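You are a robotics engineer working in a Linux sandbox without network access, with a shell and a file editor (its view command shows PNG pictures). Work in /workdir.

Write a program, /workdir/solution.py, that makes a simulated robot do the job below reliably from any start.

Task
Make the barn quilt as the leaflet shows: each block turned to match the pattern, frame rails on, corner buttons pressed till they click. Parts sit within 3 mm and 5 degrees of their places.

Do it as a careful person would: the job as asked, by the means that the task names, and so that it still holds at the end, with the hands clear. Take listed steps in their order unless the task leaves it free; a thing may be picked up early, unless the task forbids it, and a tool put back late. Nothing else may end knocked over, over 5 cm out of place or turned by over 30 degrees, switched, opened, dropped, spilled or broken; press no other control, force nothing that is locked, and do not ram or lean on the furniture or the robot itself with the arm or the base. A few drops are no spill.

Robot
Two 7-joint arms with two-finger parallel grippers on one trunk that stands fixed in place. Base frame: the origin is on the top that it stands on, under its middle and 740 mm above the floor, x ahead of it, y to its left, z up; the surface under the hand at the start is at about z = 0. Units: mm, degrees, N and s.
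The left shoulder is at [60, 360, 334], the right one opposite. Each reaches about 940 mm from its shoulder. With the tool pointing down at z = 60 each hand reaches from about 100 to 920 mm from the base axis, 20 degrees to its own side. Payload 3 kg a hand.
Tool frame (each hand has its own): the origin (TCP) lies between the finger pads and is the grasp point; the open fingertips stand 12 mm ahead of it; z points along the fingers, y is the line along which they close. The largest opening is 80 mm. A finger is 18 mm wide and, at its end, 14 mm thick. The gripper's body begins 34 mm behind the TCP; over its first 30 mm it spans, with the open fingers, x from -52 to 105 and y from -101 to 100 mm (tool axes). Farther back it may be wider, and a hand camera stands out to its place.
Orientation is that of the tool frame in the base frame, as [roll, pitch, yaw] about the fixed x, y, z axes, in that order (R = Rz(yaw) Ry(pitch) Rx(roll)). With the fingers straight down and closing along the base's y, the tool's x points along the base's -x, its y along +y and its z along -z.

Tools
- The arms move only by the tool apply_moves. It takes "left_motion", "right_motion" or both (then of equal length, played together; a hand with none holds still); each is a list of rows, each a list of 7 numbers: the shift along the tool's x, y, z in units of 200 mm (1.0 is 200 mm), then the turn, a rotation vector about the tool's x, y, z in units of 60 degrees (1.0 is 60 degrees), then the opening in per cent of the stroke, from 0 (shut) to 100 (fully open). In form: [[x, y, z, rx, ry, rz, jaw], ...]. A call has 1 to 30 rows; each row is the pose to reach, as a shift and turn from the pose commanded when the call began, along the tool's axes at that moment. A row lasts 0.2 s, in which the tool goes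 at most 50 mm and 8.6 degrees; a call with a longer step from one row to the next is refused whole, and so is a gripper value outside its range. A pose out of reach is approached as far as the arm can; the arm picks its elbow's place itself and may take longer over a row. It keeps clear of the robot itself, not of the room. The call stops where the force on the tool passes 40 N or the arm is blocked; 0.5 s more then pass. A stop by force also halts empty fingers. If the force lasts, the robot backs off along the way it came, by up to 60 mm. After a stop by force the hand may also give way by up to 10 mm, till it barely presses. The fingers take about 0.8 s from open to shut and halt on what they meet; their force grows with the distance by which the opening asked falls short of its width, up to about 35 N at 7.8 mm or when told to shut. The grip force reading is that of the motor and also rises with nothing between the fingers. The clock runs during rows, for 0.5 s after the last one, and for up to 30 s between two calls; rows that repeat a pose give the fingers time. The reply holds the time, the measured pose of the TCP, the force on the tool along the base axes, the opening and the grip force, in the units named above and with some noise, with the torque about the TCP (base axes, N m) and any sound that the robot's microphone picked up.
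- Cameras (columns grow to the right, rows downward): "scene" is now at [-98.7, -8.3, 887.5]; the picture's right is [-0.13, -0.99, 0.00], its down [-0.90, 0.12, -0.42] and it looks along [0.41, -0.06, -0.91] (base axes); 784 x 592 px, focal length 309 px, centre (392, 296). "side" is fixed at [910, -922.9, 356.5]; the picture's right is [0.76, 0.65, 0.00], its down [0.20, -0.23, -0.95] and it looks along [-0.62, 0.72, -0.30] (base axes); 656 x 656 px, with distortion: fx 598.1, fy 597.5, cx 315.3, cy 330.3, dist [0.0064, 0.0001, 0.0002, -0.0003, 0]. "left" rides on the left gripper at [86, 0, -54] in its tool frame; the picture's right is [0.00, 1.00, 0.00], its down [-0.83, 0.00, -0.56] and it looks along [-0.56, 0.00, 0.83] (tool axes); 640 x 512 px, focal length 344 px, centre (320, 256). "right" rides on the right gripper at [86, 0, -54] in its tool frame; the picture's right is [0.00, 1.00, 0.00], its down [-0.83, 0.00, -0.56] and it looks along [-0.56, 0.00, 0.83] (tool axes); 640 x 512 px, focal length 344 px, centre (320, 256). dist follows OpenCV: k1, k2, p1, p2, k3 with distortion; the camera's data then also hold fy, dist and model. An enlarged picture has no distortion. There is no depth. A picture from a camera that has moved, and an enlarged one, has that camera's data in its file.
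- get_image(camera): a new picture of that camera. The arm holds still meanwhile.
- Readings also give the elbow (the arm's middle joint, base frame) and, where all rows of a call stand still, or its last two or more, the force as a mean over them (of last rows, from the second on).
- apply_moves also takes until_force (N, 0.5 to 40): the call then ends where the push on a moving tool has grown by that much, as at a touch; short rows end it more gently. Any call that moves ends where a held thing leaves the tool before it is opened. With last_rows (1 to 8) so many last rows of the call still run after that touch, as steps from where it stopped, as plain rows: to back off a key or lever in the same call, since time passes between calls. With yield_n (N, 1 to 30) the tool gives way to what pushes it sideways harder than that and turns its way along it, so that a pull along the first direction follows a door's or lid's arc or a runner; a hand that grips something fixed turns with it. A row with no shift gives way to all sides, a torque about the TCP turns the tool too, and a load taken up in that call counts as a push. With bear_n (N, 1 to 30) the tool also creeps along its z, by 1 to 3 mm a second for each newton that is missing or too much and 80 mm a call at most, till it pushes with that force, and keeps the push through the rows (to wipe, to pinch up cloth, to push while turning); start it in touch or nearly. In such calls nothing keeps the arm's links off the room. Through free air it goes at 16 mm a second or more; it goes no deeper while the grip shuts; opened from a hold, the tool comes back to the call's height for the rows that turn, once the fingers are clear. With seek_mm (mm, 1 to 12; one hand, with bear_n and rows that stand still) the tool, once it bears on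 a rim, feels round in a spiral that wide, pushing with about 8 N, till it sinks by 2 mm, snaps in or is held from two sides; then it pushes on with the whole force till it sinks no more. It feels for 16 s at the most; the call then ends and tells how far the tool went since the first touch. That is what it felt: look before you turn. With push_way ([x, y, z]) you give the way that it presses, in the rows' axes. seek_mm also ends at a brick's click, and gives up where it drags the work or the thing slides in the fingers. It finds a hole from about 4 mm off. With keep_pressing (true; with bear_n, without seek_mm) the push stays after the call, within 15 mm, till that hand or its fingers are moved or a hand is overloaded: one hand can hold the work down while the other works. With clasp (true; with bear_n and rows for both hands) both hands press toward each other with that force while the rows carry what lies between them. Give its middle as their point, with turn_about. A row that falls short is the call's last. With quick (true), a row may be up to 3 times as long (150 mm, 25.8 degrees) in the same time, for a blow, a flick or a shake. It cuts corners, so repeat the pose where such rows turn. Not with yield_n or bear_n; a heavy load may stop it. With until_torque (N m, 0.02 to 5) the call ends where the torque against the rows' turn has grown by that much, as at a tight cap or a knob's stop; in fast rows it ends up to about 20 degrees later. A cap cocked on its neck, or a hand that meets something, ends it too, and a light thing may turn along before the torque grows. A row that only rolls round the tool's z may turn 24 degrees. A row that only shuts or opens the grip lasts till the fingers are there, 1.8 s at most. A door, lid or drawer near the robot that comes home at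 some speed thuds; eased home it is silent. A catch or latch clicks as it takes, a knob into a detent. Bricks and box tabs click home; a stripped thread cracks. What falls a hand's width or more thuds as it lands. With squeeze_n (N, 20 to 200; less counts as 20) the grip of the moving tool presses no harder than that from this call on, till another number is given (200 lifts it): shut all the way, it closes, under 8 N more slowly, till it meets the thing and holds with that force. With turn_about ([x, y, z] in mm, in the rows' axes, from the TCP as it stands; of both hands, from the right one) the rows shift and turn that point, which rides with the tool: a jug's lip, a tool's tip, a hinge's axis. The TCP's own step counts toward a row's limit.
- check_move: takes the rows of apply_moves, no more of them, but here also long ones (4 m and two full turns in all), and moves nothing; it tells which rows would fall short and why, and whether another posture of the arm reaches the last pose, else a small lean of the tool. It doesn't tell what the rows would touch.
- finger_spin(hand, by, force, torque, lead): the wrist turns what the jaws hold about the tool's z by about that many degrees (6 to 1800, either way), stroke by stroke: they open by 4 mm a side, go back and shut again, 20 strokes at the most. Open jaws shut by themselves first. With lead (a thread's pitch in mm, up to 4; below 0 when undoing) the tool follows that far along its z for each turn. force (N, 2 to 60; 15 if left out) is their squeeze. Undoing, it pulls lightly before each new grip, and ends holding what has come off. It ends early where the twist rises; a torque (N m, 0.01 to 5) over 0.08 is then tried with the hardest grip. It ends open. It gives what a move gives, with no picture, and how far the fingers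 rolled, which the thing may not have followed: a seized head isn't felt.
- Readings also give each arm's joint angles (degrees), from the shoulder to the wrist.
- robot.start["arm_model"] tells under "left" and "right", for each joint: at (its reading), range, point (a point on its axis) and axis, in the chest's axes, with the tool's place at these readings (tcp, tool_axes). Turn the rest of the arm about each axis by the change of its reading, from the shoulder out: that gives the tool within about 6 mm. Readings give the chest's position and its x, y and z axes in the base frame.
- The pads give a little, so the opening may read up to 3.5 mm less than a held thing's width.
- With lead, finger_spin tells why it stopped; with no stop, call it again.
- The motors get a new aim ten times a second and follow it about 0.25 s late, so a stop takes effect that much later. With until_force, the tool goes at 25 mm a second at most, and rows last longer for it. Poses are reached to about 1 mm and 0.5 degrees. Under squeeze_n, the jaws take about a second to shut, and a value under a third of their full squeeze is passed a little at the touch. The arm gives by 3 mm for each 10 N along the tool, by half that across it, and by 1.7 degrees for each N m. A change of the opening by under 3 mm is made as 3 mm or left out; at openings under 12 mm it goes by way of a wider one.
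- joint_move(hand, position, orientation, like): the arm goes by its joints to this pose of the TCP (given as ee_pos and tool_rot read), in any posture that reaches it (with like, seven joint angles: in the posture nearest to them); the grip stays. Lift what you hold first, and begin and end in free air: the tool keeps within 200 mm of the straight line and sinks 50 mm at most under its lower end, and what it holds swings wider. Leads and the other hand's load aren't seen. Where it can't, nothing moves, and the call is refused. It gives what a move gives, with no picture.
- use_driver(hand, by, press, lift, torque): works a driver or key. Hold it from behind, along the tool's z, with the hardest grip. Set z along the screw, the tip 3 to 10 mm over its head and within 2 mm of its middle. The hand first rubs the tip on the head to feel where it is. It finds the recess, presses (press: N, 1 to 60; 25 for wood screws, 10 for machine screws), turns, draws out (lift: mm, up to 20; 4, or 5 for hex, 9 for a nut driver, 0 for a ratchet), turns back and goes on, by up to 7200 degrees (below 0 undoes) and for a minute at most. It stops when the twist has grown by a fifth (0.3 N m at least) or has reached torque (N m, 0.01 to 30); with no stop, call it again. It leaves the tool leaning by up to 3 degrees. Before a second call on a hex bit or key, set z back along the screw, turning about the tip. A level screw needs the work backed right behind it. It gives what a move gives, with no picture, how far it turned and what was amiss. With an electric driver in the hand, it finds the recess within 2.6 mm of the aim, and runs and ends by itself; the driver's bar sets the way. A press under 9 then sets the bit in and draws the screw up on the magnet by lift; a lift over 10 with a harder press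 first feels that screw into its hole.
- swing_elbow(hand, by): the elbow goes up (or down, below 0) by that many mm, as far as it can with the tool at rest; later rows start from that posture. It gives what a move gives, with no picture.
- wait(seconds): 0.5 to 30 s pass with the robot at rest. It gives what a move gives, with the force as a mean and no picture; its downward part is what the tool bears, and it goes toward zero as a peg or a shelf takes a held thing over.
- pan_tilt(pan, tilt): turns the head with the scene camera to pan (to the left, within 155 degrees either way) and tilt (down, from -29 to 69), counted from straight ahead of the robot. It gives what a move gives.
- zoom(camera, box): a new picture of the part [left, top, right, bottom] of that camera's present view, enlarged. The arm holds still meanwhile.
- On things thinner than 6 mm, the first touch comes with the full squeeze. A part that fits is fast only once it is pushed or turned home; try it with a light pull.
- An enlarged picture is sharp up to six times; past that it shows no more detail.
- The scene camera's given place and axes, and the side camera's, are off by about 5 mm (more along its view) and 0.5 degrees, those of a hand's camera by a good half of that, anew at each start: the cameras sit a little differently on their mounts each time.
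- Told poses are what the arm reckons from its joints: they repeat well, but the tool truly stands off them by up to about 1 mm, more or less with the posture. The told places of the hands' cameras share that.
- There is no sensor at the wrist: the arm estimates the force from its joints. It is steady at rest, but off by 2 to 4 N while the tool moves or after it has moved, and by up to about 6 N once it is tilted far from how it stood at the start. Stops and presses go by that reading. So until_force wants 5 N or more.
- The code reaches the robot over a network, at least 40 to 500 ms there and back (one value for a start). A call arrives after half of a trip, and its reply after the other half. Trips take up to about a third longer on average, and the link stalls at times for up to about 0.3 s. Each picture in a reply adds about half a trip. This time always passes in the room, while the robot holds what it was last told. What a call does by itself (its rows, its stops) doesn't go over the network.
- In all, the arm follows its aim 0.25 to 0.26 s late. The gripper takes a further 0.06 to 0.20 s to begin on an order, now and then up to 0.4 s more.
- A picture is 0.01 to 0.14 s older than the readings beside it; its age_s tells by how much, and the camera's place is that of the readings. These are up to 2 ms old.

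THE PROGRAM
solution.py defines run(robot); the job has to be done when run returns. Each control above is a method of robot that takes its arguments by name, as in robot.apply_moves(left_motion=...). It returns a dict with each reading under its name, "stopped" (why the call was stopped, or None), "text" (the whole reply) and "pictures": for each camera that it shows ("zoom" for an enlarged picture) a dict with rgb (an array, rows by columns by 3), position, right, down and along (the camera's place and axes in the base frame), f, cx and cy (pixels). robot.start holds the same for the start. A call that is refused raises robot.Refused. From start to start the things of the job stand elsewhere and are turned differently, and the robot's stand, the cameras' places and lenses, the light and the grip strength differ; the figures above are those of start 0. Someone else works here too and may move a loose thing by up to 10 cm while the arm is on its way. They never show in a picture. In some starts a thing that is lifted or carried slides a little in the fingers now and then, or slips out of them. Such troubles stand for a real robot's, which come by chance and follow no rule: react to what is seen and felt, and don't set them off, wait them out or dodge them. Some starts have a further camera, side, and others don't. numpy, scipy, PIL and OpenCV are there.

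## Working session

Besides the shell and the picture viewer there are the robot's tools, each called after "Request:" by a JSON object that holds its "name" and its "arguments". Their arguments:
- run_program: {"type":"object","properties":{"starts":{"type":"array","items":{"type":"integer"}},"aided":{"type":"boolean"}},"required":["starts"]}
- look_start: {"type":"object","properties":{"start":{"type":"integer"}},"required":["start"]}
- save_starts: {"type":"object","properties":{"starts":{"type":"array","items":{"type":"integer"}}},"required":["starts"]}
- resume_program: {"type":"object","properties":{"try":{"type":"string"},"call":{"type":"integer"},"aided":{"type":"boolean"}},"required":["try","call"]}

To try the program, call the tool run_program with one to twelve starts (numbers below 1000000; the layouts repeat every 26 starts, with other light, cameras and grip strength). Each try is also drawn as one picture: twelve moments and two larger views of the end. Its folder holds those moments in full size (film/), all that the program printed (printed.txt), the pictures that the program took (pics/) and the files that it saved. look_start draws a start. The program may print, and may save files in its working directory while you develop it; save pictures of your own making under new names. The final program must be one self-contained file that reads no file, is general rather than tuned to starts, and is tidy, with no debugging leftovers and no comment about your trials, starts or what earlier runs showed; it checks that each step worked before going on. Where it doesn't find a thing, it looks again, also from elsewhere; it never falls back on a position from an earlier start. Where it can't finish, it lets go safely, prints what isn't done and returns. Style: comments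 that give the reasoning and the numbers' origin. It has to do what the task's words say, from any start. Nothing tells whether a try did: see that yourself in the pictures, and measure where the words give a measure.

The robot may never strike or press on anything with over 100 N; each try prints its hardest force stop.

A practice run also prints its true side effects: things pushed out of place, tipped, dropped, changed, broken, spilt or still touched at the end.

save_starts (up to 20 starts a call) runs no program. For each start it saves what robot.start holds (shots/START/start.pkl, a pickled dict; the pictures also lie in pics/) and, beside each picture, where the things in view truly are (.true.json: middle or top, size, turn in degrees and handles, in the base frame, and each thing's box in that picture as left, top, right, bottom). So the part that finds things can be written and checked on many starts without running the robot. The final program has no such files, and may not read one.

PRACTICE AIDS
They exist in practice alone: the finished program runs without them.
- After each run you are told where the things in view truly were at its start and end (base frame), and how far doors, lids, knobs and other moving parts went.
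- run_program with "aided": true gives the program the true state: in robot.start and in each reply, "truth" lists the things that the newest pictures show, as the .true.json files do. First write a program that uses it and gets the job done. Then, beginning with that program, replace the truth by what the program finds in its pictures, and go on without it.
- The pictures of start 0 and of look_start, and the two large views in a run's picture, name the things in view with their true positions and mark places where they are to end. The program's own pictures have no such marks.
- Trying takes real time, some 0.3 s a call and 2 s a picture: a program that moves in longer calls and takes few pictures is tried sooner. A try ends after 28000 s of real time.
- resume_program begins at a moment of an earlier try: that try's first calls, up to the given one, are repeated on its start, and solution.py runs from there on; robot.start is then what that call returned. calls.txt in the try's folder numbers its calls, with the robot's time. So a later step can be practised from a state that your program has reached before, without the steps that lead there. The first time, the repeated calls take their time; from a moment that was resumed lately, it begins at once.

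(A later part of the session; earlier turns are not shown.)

```bash
cd /workdir; ls; ls src dev runs; wc -l src/*.py; cat src/a_base.py src/b_kit.py
```

```text
dev
pics
runs
shots
solution.py
src
start0
dev:
_all.py
a.png
b.png
base0.py
cam0.pkl
col.py
col2.py
dims.py
kin0.py
lay.py
leaf.py
load.py
m0.png
m1.png
m2.png
m3.png
mast.py
mont.py
rooms.pkl
sph0.py
t1.py
t2.py
t3.py
t_det.py
t_room.py
tab.py
vis0.py

runs:
003_start3
004_start3
005_start0
006_start3
007_start3
008_start0
008_start1
008_start10
008_start11
008_start12
008_start2
008_start4
008_start5
008_start6
008_start7
008_start8
008_start9

src:
a_base.py
b_kit.py
c_arm.py
d_vision.py
e_room.py
   97 src/a_base.py
  130 src/b_kit.py
  136 src/c_arm.py
  301 src/d_vision.py
  129 src/e_room.py
  793 total
"""Assemble the barn quilt on its backing board, in the order of the leaflet.

The head camera gives a rough map of the table.  Each part is then measured with a hand camera,
taken by a grasp that a model of the arms finds reachable both where the part lies and at its
place, measured again in the fingers against the board, set down, pressed home and checked.
Lengths are in mm, angles in degrees, forces in N; poses are 4 x 4 matrices in the base frame.
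"""
import copy
import itertools

import cv2
import numpy as np
from scipy.spatial.transform import Rotation


class Setback(Exception):
    """A step did not work; the job looks again and goes on another way."""


# ---------------------------------------------------------------------------------- geometry

def pose(position=(0, 0, 0), rotation=None):
    T = np.eye(4)
    T[:3, 3] = position
    if rotation is not None:
        T[:3, :3] = rotation
    return T


def shift(x=0.0, y=0.0, z=0.0):
    return pose((x, y, z))


def turn(axis, degrees):
    """A turn about axis 0, 1 or 2 (x, y, z); an array of angles gives a stack of poses."""
    angle = np.radians(degrees)
    i, j = (axis + 1) % 3, (axis + 2) % 3
    T = np.zeros(np.shape(angle) + (4, 4))
    T[..., axis, axis] = T[..., 3, 3] = 1
    T[..., i, i] = T[..., j, j] = np.cos(angle)
    T[..., j, i] = np.sin(angle)
    T[..., i, j] = -np.sin(angle)
    return T


def flat(x, y, yaw, z=0.0):
    """The pose of something that lies level."""
    return shift(x, y, z) @ turn(2, yaw)


def nudge(step):
    """The pose of a small step: three shifts, then a rotation vector in radians."""
    return pose(step[:3], Rotation.from_rotvec(step[3:]).as_matrix())


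def step_of(T):
    return np.r_[T[:3, 3], Rotation.from_matrix(T[:3, :3]).as_rotvec()]


def inverse(T):
    return np.linalg.inv(T)


def apply(T, points):
    """Points (n x 3) carried by one pose or by a stack of them."""
    return points @ np.swapaxes(T[..., :3, :3], -1, -2) + T[..., None, :3, 3]


def yaw_of(T):
    return np.degrees(np.arctan2(T[..., 1, 0], T[..., 0, 0]))


def lean_of(T):
    return np.degrees(np.arccos(np.clip(T[2, 2], -1, 1)))


def wrap(angle, period=360.0):
    return (angle + period / 2) % period - period / 2


def gap(A, B):
    """How far apart two poses are over the table."""
    return float(np.hypot(*(A[:2, 3] - B[:2, 3])))


def lattice(*axes):
    return np.array(list(itertools.product(*axes)), float)


def box_corners(half_x, half_y, *heights):
    return lattice((-half_x, half_x), (-half_y, half_y), heights)


def circle(radius, *heights, sides=20):
    angle = np.linspace(0, 2 * np.pi, sides, endpoint=False)
    return np.vstack([np.c_[radius * np.cos(angle), radius * np.sin(angle), np.full(sides, z)]
                      for z in heights])


# ----------------------------------------------------------------------------------- the kit

TABLE, WHITE, WOOD, YELLOW, RED, BLUE, GREEN, UNSEEN = range(8)


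def classes(*members):
    """A set of colour classes as a bit mask."""
    return sum(1 << member for member in members)


ANY = classes(*range(UNSEEN))

# Sizes are those of models fitted to close pictures of the kit.  Every thing has its origin in
# the middle of its underside.
BOARD_HALF, BOARD_TOP = 100.0, 12.0
STUD_HALF, STUD_TOP = 13.0, 24.0      # the ribs are as high; both end in a 2 mm chamfer
PITCH, FRAME = 50.0, 87.5             # from stud to stud; from the middle to the ribs and pins
QUILT_TOP = 32.0                      # seated blocks and rails, and the bare pins
QUARTERS = turn(2, np.arange(4) * 90.0)


class Kind:
    """A kind of part: its shape, its colours and the turns that leave it looking the same."""

    def __init__(self, name, colour, half, height, period, white_patch=None):
        self.name, self.colour, self.half, self.height = name, colour, np.array(half), height
        self.period, self.round = period, colour == WHITE
        # The edges are rounded by 0.8 mm, which is taken as a chamfer of 0.5 mm.
        if self.round:
            self.corners = np.r_[circle(half[0], 1, height - 2), circle(half[0] - 1, 0, height - 1)]
        else:
            self.corners = np.r_[box_corners(*half, 0.5, height - 0.5),
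                                 box_corners(*(self.half - 0.5), 0, height)]
        own = classes(colour, WHITE) if white_patch else classes(colour)
        self.outlines = [(self.corners, own, ANY - own)]
        self.patch = None
        if white_patch:
            self.patch = np.c_[np.array(white_patch) * self.half, np.full(len(white_patch), height)]
            self.outlines.append((self.patch, classes(WHITE), classes(colour)))
        self.top, self.top_colours = self._top_face()
        self.foot = self._rim(0.0, -2.0)

    def _top_face(self):
        counts = (15, 3) if self.half[0] > 2 * self.half[1] else (6, 6)
        axes = [np.linspace(2.5 - h, h - 2.5, n) for h, n in zip(self.half, counts)]
        points = lattice(*axes, [self.height])
        if self.round:
            points = points[np.hypot(points[:, 0], points[:, 1]) < self.half[0] - 1.5]
        if self.patch is None:
            return points, np.full(len(points), self.colour)
        polygon = self.patch[:, :2].astype(np.float32)
        depth = np.array([cv2.pointPolygonTest(polygon, tuple(p[:2]), True) for p in points])
        clear = np.abs(depth) > 2
        return points[clear], np.where(depth[clear] > 0, WHITE, self.colour)

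    def _rim(self, z, grow):
        if self.round:
            return circle(self.half[0] + grow, z, sides=12)
        points = lattice(np.linspace(-1, 1, 7), np.linspace(-1, 1, 5), [0])
        points = points[np.abs(points).max(1) == 1]
        return points * [*(self.half + grow), 0] + [0, 0, z]


CENTRE = Kind("yellow block", YELLOW, (24.5, 24.5), 20.0, 90)
STRIPED = Kind("blue striped block", BLUE, (24.5, 24.5), 20.0, 360, [(0, -1), (1, -1), (1, 1), (0, 1)])
TRIANGLE = Kind("red triangle block", RED, (24.5, 24.5), 20.0, 360, [(1, -1), (1, 1), (-1, 1)])
RAIL = Kind("frame rail", GREEN, (74.5, 12.0), 20.0, 180)
BUTTON = Kind("corner button", WHITE, (12.0, 12.0), 31.0, 30)
STEPS = (CENTRE, STRIPED, TRIANGLE, RAIL, BUTTON)     # the leaflet's steps 2 to 6

# The places on the board.  The leaflet's view from above has the blue halves and the red
# corners toward the yellow block, so every white patch (+x, +y of its part) points outward.
PLACES = {CENTRE: [shift(0, 0, BOARD_TOP)],
          STRIPED: list(QUARTERS @ shift(PITCH, 0, BOARD_TOP)),
          TRIANGLE: list(QUARTERS @ shift(PITCH, PITCH, BOARD_TOP)),
          RAIL: list(QUARTERS @ shift(0, FRAME, BOARD_TOP)),
          BUTTON: list(QUARTERS @ shift(FRAME, FRAME, BOARD_TOP))}


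def chamfered(half_x, half_y):
    return np.r_[box_corners(half_x, half_y, STUD_TOP - 2), box_corners(half_x - 2, half_y - 2, STUD_TOP)]


# What stands on the bare board at each kind of place: its pale head, in the frame of the part.
PEGS = {CENTRE: chamfered(STUD_HALF, STUD_HALF), STRIPED: chamfered(STUD_HALF, STUD_HALF),
        TRIANGLE: chamfered(STUD_HALF, STUD_HALF), RAIL: chamfered(50, 4),
        BUTTON: np.r_[circle(3.5, QUILT_TOP - 1, sides=10), circle(2.6, QUILT_TOP, sides=10)]}
PEGS = {kind: corners - [0, 0, BOARD_TOP] for kind, corners in PEGS.items()}
SLAB = box_corners(BOARD_HALF, BOARD_HALF, 0, BOARD_TOP)


class Part:
    def __init__(self, kind, T, close_up=False):
        self.kind, self.T, self.close_up = kind, T, close_up

    def corners(self):
        return apply(self.T, self.kind.corners)


class Place:
    def __init__(self, kind, on_board):
        self.kind, self.on_board, self.filled = kind, on_board, False


class Board:
    def __init__(self, T):
        self.T = T
        self.places = [Place(kind, T) for kind in STEPS for T in PLACES[kind]]

    def open_places(self, kind=None):
        return [p for p in self.places if not p.filled and kind in (None, p.kind)]

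    def solids(self):
        """The convex pieces of the board as it is now, in its own frame."""
        return [SLAB] + [apply(p.on_board, p.kind.corners if p.filled else PEGS[p.kind]) for p in self.places]

    def outlines(self):
        """The edges to look for, each with the colour classes inside and outside of it."""
        found = [(SLAB, classes(WOOD), classes(TABLE))]
        for place in self.places:
            kind = place.kind
            if not place.filled:
                found.append((apply(place.on_board, PEGS[kind]), classes(WOOD), classes(WOOD)))
            elif kind.patch is not None:
                found.append((apply(place.on_board, kind.patch), classes(WHITE), classes(kind.colour)))
            elif kind is RAIL:
                found.append((apply(place.on_board, kind.corners), classes(GREEN), classes(TABLE, WOOD)))
        return found
```

```bash
cd /workdir; cat src/c_arm.py src/e_room.py
```

```text
# ---------------------------------------------------------------------------------- the arms

# Both arms are Franka arms: its published link table (a, d, alpha) and joint ranges.
SHOULDERS = {"left": np.array([60.0, 360.0]), "right": np.array([60.0, -360.0])}
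OTHER = {"left": "right", "right": "left"}
LINKS = np.array([turn(0, alpha) @ shift(a, 0, d) for a, d, alpha in (
    (0, 333, 0), (0, 0, -90), (0, 316, 90), (82.5, 0, 90), (-82.5, 384, -90), (0, 0, 90), (88, 0, 90))])
FLANGE_TO_TCP = shift(z=207) @ turn(2, 135)
LOWEST = np.array([-164.0, -99, -164, -174, -164, 1, -164]) + 2.5      # 2.5 degrees to spare
HIGHEST = np.array([164.0, 99, 164, -6, 164, 213, 164]) - 2.5
# How the robot counts the same joints: mirrored on the left, with other zeros at the wrist.
SIGNS = {"left": np.array([-1, 1, -1, -1, -1, -1, -1]), "right": np.array([1, 1, 1, -1, 1, -1, 1])}
ZEROS = np.array([0, 0, 0, 0, 0, 180, 45])
FINGERS_DOWN = turn(1, 180)

# Spheres (x, y, z, radius) that fill the links as the cameras show them; 8 is the tool frame.
BALLS = {
    0: [(0, 0, 25, 73), (0, 0, 85, 63), (0, 0, 130, 57), (-80, 35, 30, 66), (-80, -35, 30, 66), (-55, 0, 70, 62)],
    1: [(0, 0, -170, 56), (0, -10, -125, 56), (0, -35, -80, 56), (0, -62, -40, 56), (0, -75, 0, 57), (0, -30, 0, 57)],
    2: [(0, 0, 30, 57), (0, 0, 75, 57), (0, -40, 62, 56), (0, -80, 35, 56), (0, -125, 10, 56), (0, -170, 0, 56)],
    3: [(0, 0, -100, 56), (20, 15, -65, 56), (50, 35, -35, 56), (82.5, 56, 0, 57), (82.5, 25, 0, 57)],
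    4: [(0, 0, 25, 57), (0, 0, 56, 57), (-32, 35, 35, 56), (-62, 65, 15, 56), (-82.5, 100, 0, 56)],
    5: [(0, 0, -230, 56), (0, 15, -190, 52), (0, 45, -150, 42), (0, 72, -110, 34), (0, 85, -70, 34),
        (0, 85, -35, 38), (0, 80, 0, 48), (0, 40, 0, 46)],
    6: [(0, 0, 10, 48), (45, 5, 10, 46), (88, 35, 0, 48), (88, -10, 0, 46)],
    7: [(0, 0, 78, 46)],
    8: [(92, 0, -62, 22), (70, 0, -85, 10), (50, 0, -100, 10), (-40, 0, -62, 20), (55, 0, -122, 24)]
    + [(0, y, z, 31) for y in (-72, -36, 0, 36, 72) for z in (-62, -92)]}
BALL_LINK = np.concatenate([[link] * len(balls) for link, balls in BALLS.items()])
BALL_CENTRE, BALL_RADIUS = np.hsplit(np.vstack(list(BALLS.values())), [3])
BALL_RADIUS = BALL_RADIUS[:, 0]
CAMERA_BALL = int(np.argmax(BALL_LINK == 8))
# The edges of the gripper's body, of the box on its back and of the camera that face the table.
HAND_UNDERSIDE = np.r_[lattice((-20, 20), np.linspace(-100, 100, 11), [-34]),
                       lattice((-31, 31), np.linspace(-100, 100, 11), [-55]),
                       lattice([-53], (-18, 0, 18), (-44, -62, -80)),
                       lattice((80, 106), (-16, 0, 16), (-42, -62))]
STROKE, FINGERTIP, FINGER_HALF, FINGER_THICK = 80.0, 12.0, 9.0, 14.0
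CAMERA = shift(86, 0, -54) @ turn(1, -34) @ turn(2, 90)


def finger_points(opening):
    """Points on both fingers; behind its pad a finger flares out by 16 mm."""
    pad = lattice((-FINGER_HALF, 0, FINGER_HALF), (0, FINGER_THICK / 2, FINGER_THICK), (FINGERTIP, 4, -6))
    one = np.r_[pad, lattice((-11, 11), (14, 30), [-30])] + [0, opening / 2, 0]
    return np.r_[one, one * [1, -1, 1]]


def tool_pose(position, yaw, tilt=0.0):
    """Fingers down with the camera opposite to yaw; a tilt above 0 lifts the camera."""
    return shift(*position) @ turn(2, yaw) @ FINGERS_DOWN @ turn(1, tilt)


def heading(T):
    """The yaw of a tool pose, from its closing line, which stays level in any tilt."""
    return np.degrees(np.arctan2(-T[..., 0, 1], T[..., 1, 1]))


def link_frames(hand, q):
    """The frames of the base, the seven links and the tool for postures q (... x 7)."""
    joints = LINKS @ turn(2, q)
    frames = np.empty(np.shape(q)[:-1] + (9, 4, 4))
    frames[..., 0, :, :] = shift(*SHOULDERS[hand], 1)
    for i in range(7):
        frames[..., i + 1, :, :] = frames[..., i, :, :] @ joints[..., i, :, :]
    frames[..., 8, :, :] = frames[..., 7, :, :] @ FLANGE_TO_TCP
    return frames


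def tool_at(hand, q):
    return link_frames(hand, q)[..., 8, :, :]


def ball_centres(frames):
    return np.concatenate([apply(frames[..., link, :, :], BALL_CENTRE[BALL_LINK == link]) for link in BALLS], -2)


def reach(hand, q, goals, rounds):
    """Postures near q (n x 7) for the goal poses, by least joint motion as the robot's own
    control does it, and whether they get there.  A radian counts as 200 mm."""
    q = np.array(q, float)
    busy = np.arange(len(q))
    for remaining in range(rounds, -1, -1):
        frames = link_frames(hand, q[busy])
        tool, goal = frames[:, 8], goals[busy]
        twist = np.cross(tool[:, :3, :3], goal[:, :3, :3], axis=1).sum(2) / 2
        error = np.c_[goal[:, :3, 3] - tool[:, :3, 3], 200 * twist]
        size = np.linalg.norm(error, axis=1)
        off = (size > 0.7) | ((tool[:, :3, :3] * goal[:, :3, :3]).sum((1, 2)) < 0)
        busy, frames, error, size = busy[off], frames[off], error[off], size[off]
        if not len(busy) or not remaining:
            break
        error *= np.minimum(1, 120 / np.maximum(size, 1))[:, None]
        axes = frames[:, 1:8, :3, 2]
        J = np.concatenate([np.cross(axes, frames[:, 8:, :3, 3] - frames[:, 1:8, :3, 3]), 200 * axes], 2)
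        for _ in range(2):      # the second pass leaves out the joints that are at a stop
            pull = np.linalg.solve(np.swapaxes(J, 1, 2) @ J + 100 * np.eye(6), error[..., None])
            step = np.degrees((J @ pull)[..., 0])
            stuck = ((q[busy] <= LOWEST) & (step < 0)) | ((q[busy] >= HIGHEST) & (step > 0))
            if not stuck.any():
                break
            J[stuck] = 0
        q[busy] = np.clip(q[busy] + step, LOWEST, HIGHEST)
    arrived = np.ones(len(q), bool)
    arrived[busy] = False
    return q, arrived


def first_guess(hand, goals, swing):
    """An elbow-up posture toward each goal, with the elbow swung aside by about so much."""
    wrist = goals[:, :2, 3] - 207 * goals[:, :2, 2] - SHOULDERS[hand]
    azimuth = np.degrees(np.arctan2(wrist[:, 1], wrist[:, 0]))
    stretch = np.clip((np.hypot(*wrist.T) - 300) / 500, 0, 1)
    q = np.zeros((len(goals), 7))
    q[:, 0], q[:, 1], q[:, 2] = azimuth - swing, 15 + 45 * stretch, 0.8 * swing
    q[:, 3], q[:, 4], q[:, 5] = -160 + 100 * stretch, -swing, 165 - 50 * stretch
    q = np.clip(q, LOWEST, HIGHEST)
    flange = link_frames(hand, q)[:, 8]
    along_x = (goals[:, :3, 0] * flange[:, :3, 0]).sum(1) + (goals[:, :3, 1] * flange[:, :3, 1]).sum(1)
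    along_y = (goals[:, :3, 0] * flange[:, :3, 1]).sum(1) - (goals[:, :3, 1] * flange[:, :3, 0]).sum(1)
    q[:, 6] = np.degrees(np.arctan2(along_y, along_x))
    return np.clip(q, LOWEST, HIGHEST)


def between(A, B, stride=40.0, angle=8.0):
    """Poses on the straight way from A to B, B included."""
    step = step_of(inverse(A) @ B)
    count = max(1, np.linalg.norm(step[:3]) / stride, np.degrees(np.linalg.norm(step[3:])) / angle)
    count = int(np.ceil(count))
    return [A @ nudge(step * k / count) for k in range(1, count + 1)]


def along(start, waypoints, stride=40.0):
    return [T for A, B in zip([start] + list(waypoints), waypoints) for T in between(A, B, stride)]


# ---------------------------------------------------------------------------------- the room

# The leaflet is an A3 sheet leaning back at 62 degrees on a foot; its frame has the origin in
# the middle of the lower edge and x toward the wall.
LEAFLET_HALF, LEAFLET_BACK, LEAFLET_TOP, LEAFLET_FOOT = 210.0, 140.0, 270.0, 195.0
SLOPE = np.array([LEAFLET_BACK, 0, LEAFLET_TOP])
LEAFLET_SOLID = np.vstack([lattice([0], np.linspace(-LEAFLET_HALF, LEAFLET_HALF, 9), [0]) + share * edge
                           for share in np.linspace(0, 1, 7) for edge in (SLOPE, np.array([LEAFLET_FOOT, 0, 0]))])
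# The head's mast as the cameras show it: a round foot, a plate across it and a leaning pole.
MAST_FOOT_RADIUS, MAST_FOOT_TOP = 50.0, 42.0
PLATE_MIDDLE, PLATE_HALF = np.array([-14.0, 0, 92]), np.array([86.0, 28, 10])
POLE_FOOT, POLE_AXIS, POLE_RADIUS = np.array([11.0, 0, 0]), np.array([-0.158, 0, 0.987]), 18.0
# The robot keeps its hands out of a cylinder of this radius and height round each arm's base.
BASE_RADIUS, BASE_TOP = 112.0, 158.0


def outside(*distances):
    """The distance from a solid, given those from its faces, which stand square to each other."""
    return np.sqrt(sum(np.maximum(d, 0) ** 2 for d in distances)) + np.minimum(np.max(distances, 0), 0)


def ball_gaps(points, centres, radii):
    """How far each point is from the nearest of the balls."""
    squares = (points ** 2).sum(-1)[..., None] - 2 * points @ np.swapaxes(centres, -1, -2) + (centres ** 2).sum(-1)[..., None, :]
    return (np.sqrt(np.maximum(squares, 0)) - radii).min(-1)


def hide_robot(view, postures, own=None):
    """Hide the mast and the arms; of the hand that carries the camera only the fingers show."""
    view.hide(circle(MAST_FOOT_RADIUS + 5, 0, MAST_FOOT_TOP + 5))
    view.hide(circle(40, MAST_FOOT_TOP, 105))
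    view.hide(PLATE_MIDDLE + lattice(*[(-1, 1)] * 3) * (PLATE_HALF + 5))
    pole = POLE_FOOT + np.arange(100, 790, 25)[:, None] * POLE_AXIS
    view.hide((pole[:, None] + circle(POLE_RADIUS + 5, 0, sides=8)).reshape(-1, 3))
    for hand, q in postures.items():
        frames = link_frames(hand, q)
        shown = BALL_LINK < (5 if hand == own else 9)
        view.hide_balls(ball_centres(frames)[shown], BALL_RADIUS[shown] + 6)
        if hand != own:
            view.hide(apply(frames[8], finger_points(STROKE + 10)))


def hide_fingers(view, opening):
    """Hide the camera's own fingers, with 1.5 mm to spare and more while its mount is in doubt."""
    spare = 1.5 if view.camera.calibrated else 6.0
    tool = view.told @ inverse(CAMERA)
    pad = lattice((-FINGER_HALF - spare, FINGER_HALF + spare), (-spare - 1.5, FINGER_THICK + spare), (FINGERTIP + spare, -10))
    root = np.r_[pad[pad[:, 2] < 0] * [1, 1, 0.3], lattice((-11 - spare, 13 + spare), (5 - spare, 40 + spare), (-30, -45))]
    for side, piece in itertools.product((1, -1), (pad, root)):
        view.hide(apply(tool, (piece + [0, opening / 2, 0]) * [1, side, 1]))


class Room:
    """The things that stay: the table, the wall behind it, the leaflet and other clutter."""

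    def __init__(self, view):
        self.table, self.half = self.find_table(view)
        self.leaflet = self.find_leaflet(view)
        self.clutter = np.zeros((0, 3))

    def find_clutter(self, view):
        """With the kit hidden in the view: what covers the table both at its surface and 50 mm
        up is some tall thing.  It is kept as the middles of a layer of balls."""
        nodes, tall = grid_over(self.area(25), 8.0)
        for z in (0, 50):
            other = ~np.isin(view.labels_at(nodes + [0, 0, z]), (TABLE, UNSEEN))
            tall &= cv2.blur(np.float32(other), (5, 5)) > 0.55
        self.clutter = nodes[::3, ::3][opened(tall, 4)[::3, ::3] > 0] + [0, 0, 70]

    def area(self, margin=0.0):
        return apply(self.table, box_corners(*(self.half - margin), 0))[:, :2]

    @staticmethod
    def find_table(view):
        """The rectangle round the table's colour that lies along most of its visible border.
        Its x axis points across it, to the wall."""
        nodes, _ = grid_over(np.array([(-700, -1100), (1200, 1000)]), 6.0)
        labels = view.labels_at(nodes)
        _, patches, sizes, _ = cv2.connectedComponentsWithStats(opened(labels == TABLE, 5))
        table = (patches > 0) & (sizes[patches, cv2.CC_STAT_AREA] > 300)
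        if table.sum() < 5000:
            raise Setback("the table is not to be seen")
        rim = table & (cv2.erode(np.uint8(table), np.ones((3, 3))) == 0)
        true_edge = cv2.dilate(np.uint8((labels != TABLE) & (labels != UNSEEN)), np.ones((3, 3)))[rim] > 0
        yaws = np.arange(-45, 45, 0.5)
        turned = apply(turn(2, -yaws), nodes[rim])[..., :2]
        low, high = turned.min(1, keepdims=True), turned.max(1, keepdims=True)
        k = np.exp(-np.minimum(turned - low, high - turned).min(2) / 8)[:, true_edge].sum(1).argmax()
        middle, half = (low + high)[k, 0] / 2, (high - low)[k, 0] / 2
        T = turn(2, yaws[k]) @ shift(*middle)
        return (T, half) if half[0] < half[1] else (T @ turn(2, -np.copysign(90, yaws[k])), half[::-1])

    def find_leaflet(self, view):
        """The sheet's white border with table beside it and below it; it stands near the wall."""
        across = np.linspace(-1, 1, 15)[:, None] * [0, LEAFLET_HALF - 7, 0]
        sides = np.vstack([share * SLOPE + [[0, -1, 0], [0, 1, 0]] * np.array(LEAFLET_HALF) for share in np.linspace(0.05, 0.5, 8)])
        border = np.r_[across + 0.035 * SLOPE, sides * [1, 0.97, 1]]
        beside = np.r_[across - [9, 0, 0], sides * [1, 1.04, 1]]
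        table = np.r_[votes(len(border), white=1.0, table=-1.0), votes(len(beside), white=-0.5, table=1.0)]
        wall = self.half[0]
        centres = apply(self.table, lattice(np.arange(wall - 380, wall - 120, 9), np.arange(-350, 350, 12), [0]))
        yaws = yaw_of(self.table) + np.arange(-24, 25, 3.0)
        for _ in range(2):      # a coarse and a fine search; the fine one takes the middle of the best
            scores, best = best_turns(view, np.r_[border, beside], table, centres, yaws)
            top = scores >= scores.max() - 0.01
            found = flat(*centres[top, :2].mean(0), best[top].mean())
            centres = apply(found, lattice(np.arange(-12, 13, 2), np.arange(-21, 22, 3), [0]))
            yaws = yaw_of(found) + np.arange(-3, 3.1, 0.5)
        if scores.max() < 0.3:
            raise Setback("the leaflet is not to be seen")
        return found

    def clearance(self, points):
        """How far points are from these things and the mast, beyond a margin for each of them
        that covers the doubt of its place."""
        x, y, z = np.moveaxis(points, -1, 0)
        wall = self.half[0] - (points - self.table[:3, 3]) @ self.table[:3, 0] - 30
        u, v, _ = np.moveaxis((points - self.leaflet[:3, 3]) @ self.leaflet[:3, :3], -1, 0)
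        front = np.maximum((z * LEAFLET_BACK - u * LEAFLET_TOP) / np.linalg.norm(SLOPE), z - LEAFLET_TOP)
        leaflet = outside(front, np.abs(v) - LEAFLET_HALF) - 15
        foot = outside(np.hypot(x, y) - MAST_FOOT_RADIUS, z - MAST_FOOT_TOP) - 3
        plate = outside(*np.moveaxis(np.abs(points - PLATE_MIDDLE) - PLATE_HALF, -1, 0)) - 4
        pole = np.hypot(y, (points - POLE_FOOT) @ np.cross(POLE_AXIS, [0, 1, 0])) - POLE_RADIUS - 16
        gaps = [wall, leaflet, foot, plate, pole]
        if len(self.clutter):
            gaps.append(ball_gaps(points, self.clutter, 60.0))
        return np.min(gaps, 0)
```

```bash
cd /workdir; cat src/d_vision.py; cat dev/load.py
```

```text
# ------------------------------------------------------------------------------------ vision

# Colour classes by log(R/G) and log(B/G) less those of the table, which takes out the cast of
# camera and light: the middle of each class and its spread.
HUES = np.array([(0, 0, 0.07), (0.19, -0.11, 0.08), (0.44, -0.45, 0.11), (0.42, -1.5, 0.22),
                 (1.45, -0.12, 0.25), (-0.26, 0.58, 0.14), (-0.31, -0.42, 0.12)], np.float32)


class Camera:
    """What has been learnt about one camera: its true mount and how it shows the table."""

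    def __init__(self):
        self.mount = np.eye(4)      # the true pose in the frame of the told one
        self.calibrated = False
        self.table_hue = None

    def label(self, rgb):
        logs = np.log(rgb + 6)
        hue = np.dstack([logs[..., 0] - logs[..., 1], logs[..., 2] - logs[..., 1]])
        self.follow_table(hue[::4, ::4][rgb[::4, ::4, 1] > 60])
        hue -= self.table_hue
        misfit = [((hue[..., 0] - a) ** 2 + (hue[..., 1] - b) ** 2) / spread ** 2 for a, b, spread in HUES]
        return np.argmin(misfit, 0).astype(np.uint8)

    def follow_table(self, hues):
        """Of the pale colours the table's is the bluest; later pictures only correct it."""
        if self.table_hue is None:
            pale = hues[np.abs(hues).max(1) < 0.42]
            bluish = pale[:, 1] - pale[:, 0]
            self.table_hue = np.median(pale[bluish >= np.percentile(bluish, 88)], 0)
        for _ in range(2):
            table = hues[np.linalg.norm(hues - self.table_hue, axis=1) < 0.08]
            if len(table) > 1500:
                self.table_hue = np.median(table, 0)


class View:
    """A picture with its camera's pose and the colour class of each pixel."""

    def __init__(self, picture, camera):
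        axes = np.c_[picture["right"], picture["down"], picture["along"]]
        self.told = pose(picture["position"], Rotation.from_matrix(axes).as_matrix())
        self.camera, self.focal = camera, picture["f"]
        self.centre = np.array([picture["cx"], picture["cy"]]) - 0.5      # pixel centres at whole numbers
        self.rgb = cv2.GaussianBlur(picture["rgb"].astype(np.float32), (0, 0), 0.8)
        self.labels = camera.label(self.rgb)

    @property
    def T(self):
        return self.told @ self.camera.mount

    def local(self, points):
        T = self.T
        return (points - T[:3, 3]) @ T[:3, :3]

    def pixels(self, local):
        return self.centre + self.focal * local[..., :2] / np.maximum(local[..., 2:], 1)

    def read(self, pixels):
        height, width = self.labels.shape
        u, v = np.rint(pixels[..., 0]).astype(int), np.rint(pixels[..., 1]).astype(int)
        inside = (u >= 0) & (u < width) & (v >= 0) & (v < height)
        return np.where(inside, self.labels[v * inside, u * inside], UNSEEN)

    def labels_at(self, points):
        return self.read(self.pixels(self.local(points)))

    def hide(self, points):
        """Mark what the convex hull of these points covers as unseen."""
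        local = self.local(points)
        local = local[local[:, 2] > 10]
        if len(local) > 2:
            hull = cv2.convexHull(np.clip(self.pixels(local), -2e4, 2e4).astype(np.int32))
            cv2.fillConvexPoly(self.labels, hull, UNSEEN)

    def hide_balls(self, centres, radii):
        for centre, radius in zip(centres, radii):
            sight = centre - self.T[:3, 3]
            distance = np.linalg.norm(sight)
            if distance > 1.1 * radius:
                across = np.linalg.svd(sight[None])[2][1:]
                rim = circle(radius * distance / np.sqrt(distance ** 2 - radius ** 2), 0, sides=14)
                self.hide(centre + rim[:, :2] @ across)

    def without(self, solids):
        """This view with some more things hidden."""
        view = copy.copy(self)
        view.labels = self.labels.copy()
        for points in solids:
            view.hide(points)
        return view


def outline_points(view, T, corners):
    """Points along the outline of a convex solid (in its frame) and the outward normals there."""
    local = view.local(apply(T, corners))
    points, normals = [np.zeros((0, 3))], [np.zeros((0, 2))]
    if local[:, 2].min() > 5:
        pixels = view.pixels(local)
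        hull = cv2.convexHull(pixels.astype(np.float32), returnPoints=False)[:, 0]
        for i, j in zip(hull, np.roll(hull, -1)):
            side = pixels[j] - pixels[i]
            length = np.hypot(*side)
            if length > 1.5:
                count = int(np.clip(length / 7, 1, 50))
                share = (np.arange(count) + 0.5) / count
                points.append(corners[i] + share[:, None] * (corners[j] - corners[i]))
                normals.append(np.tile([side[1] / length, -side[0] / length], (count, 1)))
    return np.vstack(points), np.vstack(normals)


def find_edges(view, pixels, normals, inner, outer, span):
    """Along each normal, the strongest step from an inner to an outer class within span pixels.
    Where both are wood, the inner side is the pale one.  Gives offsets, found and visible."""
    offsets = np.arange(-span - 5, span + 6)
    line = (pixels[:, None] + offsets[:, None] * normals[:, None]).astype(np.float32)
    labels = view.read(line)
    rgb = cv2.remap(view.rgb, line[..., 0], line[..., 1], cv2.INTER_LINEAR)

    def window(values, *shifts):
        return sum(values[:, 5 + k:6 + k + 2 * span] for k in shifts)

    fits = window((inner[:, None] >> labels) & 1, -4, -3, -2) + window((outer[:, None] >> labels) & 1, 2, 3, 4) == 6
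    before, after = window(rgb, -3, -2, -1), window(rgb, 1, 2, 3)
    contrast = np.log((before + 18) / (after + 18))
    strength = fits * np.where((inner == outer)[:, None], contrast.mean(2) - 0.1, np.abs(contrast).max(2))
    rows, best = np.arange(len(line)), strength.argmax(1)
    profile = (rgb * (before - after)[rows, best][:, None]).sum(2)
    slope = profile[:, :-2] - profile[:, 2:]
    peak = best + 2 + slope[rows[:, None], best[:, None] + np.arange(2, 7)].argmax(1)
    a, b, c = (slope[rows, peak + k] for k in (-1, 0, 1))
    fraction = np.clip(0.5 * (a - c) / np.minimum(a - 2 * b + c, -1e-3), -1, 1)
    visible = (labels[:, span + 1:span + 10] != UNSEEN).all(1)
    return offsets[peak + 1] + fraction, strength[rows, best] > 0.1, visible


class Edges:
    """The edges that a view shows near the outlines of a thing at pose T, within span mm."""

    def __init__(self, view, T, outlines, span):
        traced = [outline_points(view, T, corners) for corners, _, _ in outlines]
        points, normals = (np.vstack(column) for column in zip(*traced))
        inner, outer = (np.repeat([o[k] for o in outlines], [len(p) for p, _ in traced]) for k in (1, 2))
        local = view.local(apply(T, points))
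        pixels = view.pixels(local)
        keep = view.read(pixels) != UNSEEN
        self.view, self.visible, self.scale = view, 0, 1.0
        self.points, self.normals, self.targets = points[:0], normals[:0], pixels[:0]
        if keep.any():
            self.scale = view.focal / np.median(local[keep, 2])
            self.span = int(np.clip(span * self.scale, 2, 40))
            offsets, found, visible = find_edges(view, pixels[keep], normals[keep], inner[keep], outer[keep], self.span)
            self.visible = max(visible.sum(), found.sum())
            self.points, self.normals = points[keep][found], normals[keep][found]
            self.targets = pixels[keep][found] + offsets[found, None] * self.normals

    def misfit(self, T):
        """The misses in pixels, and their change with a step of the thing and of the camera."""
        local = self.view.local(apply(T, self.points))
        miss = ((self.targets - self.view.pixels(local)) * self.normals).sum(1)
        gain = np.c_[self.normals, -(self.normals * local[:, :2]).sum(1) / local[:, 2]] * self.view.focal / local[:, 2:]
        in_thing = gain @ self.view.T[:3, :3].T @ T[:3, :3]
        return miss, np.c_[in_thing, np.cross(self.points, in_thing)], -np.c_[gain, np.cross(local, gain)]


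def weights(miss, scale):
    """Cauchy weights; neighbouring points share their errors, so each counts as 1.5 px uncertain."""
    return 1 / (1 + (miss / scale) ** 2) / 1.5 ** 2


def doubt(shifts, turns):
    """The weights of a prior with these standard deviations in mm and degrees."""
    return np.diag(1 / np.r_[shifts, np.radians(turns)] ** 2)


class Fit:
    """The pose near a guess at which a thing's outlines lie on the edges in a view.
    share: the part of the visible outline that was found; spread: the doubt left in each axis."""

    def __init__(self, view, guess, outlines, prior, spans=(6, 3, 1.5)):
        self.T = guess
        for span in spans:
            edges = Edges(view, self.T, outlines, span)
            for scale in np.maximum(0.5, span * edges.scale * np.array([0.5, 0.25, 0.12, 0.06])):
                miss, J, _ = edges.misfit(self.T)
                weighted = J.T * weights(miss, scale)
                normal = weighted @ J + prior
                self.T = self.T @ nudge(np.linalg.solve(normal, weighted @ miss - prior @ step_of(inverse(guess) @ self.T)))
        self.count = int((np.abs(edges.misfit(self.T)[0]) < 1.5).sum())
        self.share = self.count / max(edges.visible, 12)
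        self.spread = np.sqrt(np.diag(np.linalg.inv(normal)))


def calibrate(camera, views, board):
    """Fit the camera's mount and the level board's pose to views of it from several sides."""
    outlines = board.outlines()
    loose = doubt([8, 8, 5], [1, 1, 4])
    starts = [Fit(view, board.T, outlines, loose, (14, 8, 4, 2)) for view in views]
    edges = [Edges(view, fit.T, outlines, 1.2) for view, fit in zip(views, starts) if fit.share > 0.5]
    if len(edges) < 2:
        return False
    prior = np.zeros((12, 12))
    prior[:6, :6] = doubt([50, 50, 0.002], [0.002, 0.002, 20])
    prior[6:, 6:] = doubt([0.4, 0.4, 0.6], [0.04] * 3)      # a tenth of the told doubt: see below
    first = board.T = flat(*starts[0].T[:2, 3], yaw_of(starts[0].T))
    # The arm's own error of up to 1 mm is common to all points of a view, so the pictures
    # are worth some ten times less than their points suggest; the prior is tightened instead.
    for scale in (20, 20, 10, 5, 3, 3):
        miss, of_board, of_camera = (np.concatenate(c) for c in zip(*(e.misfit(board.T) for e in edges)))
        J = np.c_[of_board, of_camera]
        weighted = J.T * weights(miss, scale)
        drift = np.r_[step_of(inverse(first) @ board.T), step_of(camera.mount)]
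        step = np.linalg.solve(weighted @ J + prior, weighted @ miss - prior @ drift)
        board.T, camera.mount = board.T @ nudge(step[:6]), camera.mount @ nudge(step[6:])
    camera.calibrated = True
    return True


def votes(count, **worth):
    """A table of what each colour class is worth at each of count points."""
    table = np.full((count, UNSEEN + 1), worth.pop("others", 0.0), np.float32)
    table[:, UNSEEN] = 0
    for name, value in worth.items():
        table[:, {"table": TABLE, "white": WHITE, "wood": WOOD}[name]] = value
    return table


def best_turns(view, points, table, centres, yaws):
    """For a pattern of points put level at each centre: the best mean vote and its yaw."""
    turned = (apply(turn(2, yaws), points) @ view.T[:3, :3]).astype(np.float32)
    origins = view.local(centres).astype(np.float32)
    chunks = np.array_split(origins, 1 + len(origins) * turned.size // 1500000)
    scores = np.concatenate([table[np.arange(len(points)), view.read(view.pixels(c[:, None, None] + turned))].mean(2)
                             for c in chunks])
    return scores.max(1), yaws[scores.argmax(1)]


def pattern(kind):
    """A part's top has to show its colours, and no table may show where its foot is."""
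    top = votes(len(kind.top), others=-1.0)
    top[np.arange(len(top)), kind.top_colours] = 1
    foot = votes(len(kind.foot), table=-1.0, white=float(kind.patch is not None))
    foot[:, kind.colour] = 1
    return np.r_[kind.top, kind.foot], np.r_[top, foot]


def grid_over(polygon, stride):
    """A level grid over a convex polygon's bounds, and which of its nodes lie inside."""
    low, high = polygon.min(0), polygon.max(0)
    nodes = np.dstack(np.meshgrid(np.arange(low[0], high[0], stride), np.arange(low[1], high[1], stride), [0.0]))
    inside = np.zeros(nodes.shape[:2], np.uint8)
    cv2.fillConvexPoly(inside, cv2.convexHull(np.int32((polygon - low) / stride)), 1)
    return nodes, inside > 0


def opened(mask, size):
    return cv2.morphologyEx(mask.astype(np.uint8), cv2.MORPH_OPEN, np.ones((size, size)))


LYING_LEVEL = doubt([10, 10, 0.5], [0.2, 0.2, 10])


def find_parts(view, kind, area, z=0.0):
    """The parts of a kind that lie the right way up at height z within a convex area."""
    nodes, inside = grid_over(area, 3.0)
    labels = view.labels_at(nodes + [0, 0, z + kind.height])
    seeds = cv2.dilate(opened(labels == kind.colour, 3), np.ones((3, 3))) > 0
    centres = nodes[seeds & inside & (labels != TABLE)] + [0, 0, z]
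    if not len(centres):
        return []
    yaws = np.zeros(1) if kind.round else np.arange(0, kind.period, 4.0 if kind is RAIL else 9.0)
    scores, yaws = best_turns(view, *pattern(kind), centres, yaws)
    found = []
    while scores.max() > 0.5:
        k = scores.argmax()
        guess = flat(*centres[k, :2], yaws[k], z)
        scores[(np.abs(apply(inverse(guess), centres)[:, :2]) < kind.half + 0.7 * kind.half[1]).all(1)] = 0
        fit = Fit(view, guess, kind.outlines, LYING_LEVEL, (5, 2))
        if fit.share > 0.45 and fit.spread[:2].max() < 3 and all(gap(fit.T, T) > 15 for T in found):
            found.append(flat(*fit.T[:2, 3], yaw_of(fit.T), z))
    return found


def find_board(view, board, area):
    """The fit of the board within a convex area, or None; its yaw is taken nearest the last one."""
    inner = lattice(*[np.linspace(-95, 95, 9)] * 2, [BOARD_TOP])
    around = apply(QUARTERS, lattice([BOARD_HALF + 12], np.linspace(-90, 90, 7), [0])).reshape(-1, 3)
    bare = not any(place.filled for place in board.places)
    table = np.r_[votes(len(inner), others=-1.0 if bare else 1.0, wood=1.0, table=-1.0),
                  votes(len(around), wood=-1.0, table=1.0)]
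    nodes, inside = grid_over(area, 7.0)
    covered = ~np.isin(view.labels_at(nodes + [0, 0, BOARD_TOP]), (TABLE, UNSEEN))
    centres = nodes[inside & (cv2.blur(np.float32(covered), (15, 15)) > 0.6)]
    if not len(centres):
        return None
    scores, yaws = best_turns(view, np.r_[inner, around], table, centres, yaw_of(board.T) + np.arange(-45, 45, 5.0))
    k = scores.argmax()
    fit = Fit(view, flat(*centres[k, :2], yaws[k]), board.outlines(), doubt([10, 10, 2], [0.3, 0.3, 5]), (10, 6, 3, 1.5))
    return fit if scores[k] > 0.35 and fit.share > 0.35 else None
import glob,pickle,json,time,sys
_src=''.join(open(f).read() for f in sorted(glob.glob('/workdir/src/[a-z]_*.py')))
open('/workdir/dev/_all.py','w').write(_src)
exec(compile(_src,'/workdir/dev/_all.py','exec'))
np.set_printoptions(suppress=True,precision=2,linewidth=180)
PAL=np.array([(200,160,120),(255,255,255),(40,90,150),(0,220,240),(0,0,220),(220,40,0),(0,160,0),(40,40,40)],np.uint8)
def postures(r): return {h:np.array(r[h+'_joint angles'])*SIGNS[h]+ZEROS for h in SIGNS}
def canvas(v,labels=False):
    im=v.rgb[:,:,::-1].astype(np.uint8).copy()
    if labels: return PAL[v.labels]
    im[v.labels==UNSEEN]//=2;return im
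def draw(im,v,P,col=(255,0,255)):
    l=v.local(P);l=l[l[:,2]>10]
    if len(l)>2: cv2.polylines(im,[cv2.convexHull(np.int32(v.pixels(l)*8))],True,col,1,shift=3)
def sheet(ims,cols,out='/workdir/dev/a.png',sc=1):
    ims=[cv2.resize(a,None,fx=sc,fy=sc,interpolation=cv2.INTER_AREA) for a in ims]
    H=max(a.shape[0] for a in ims);W=max(a.shape[1] for a in ims)
    ims=[cv2.copyMakeBorder(a,0,H-a.shape[0],0,W-a.shape[1],0) for a in ims]
    while len(ims)%cols: ims.append(ims[0]*0)
    cv2.imwrite(out,np.vstack([np.hstack(ims[k:k+cols]) for k in range(0,len(ims),cols)]))
```

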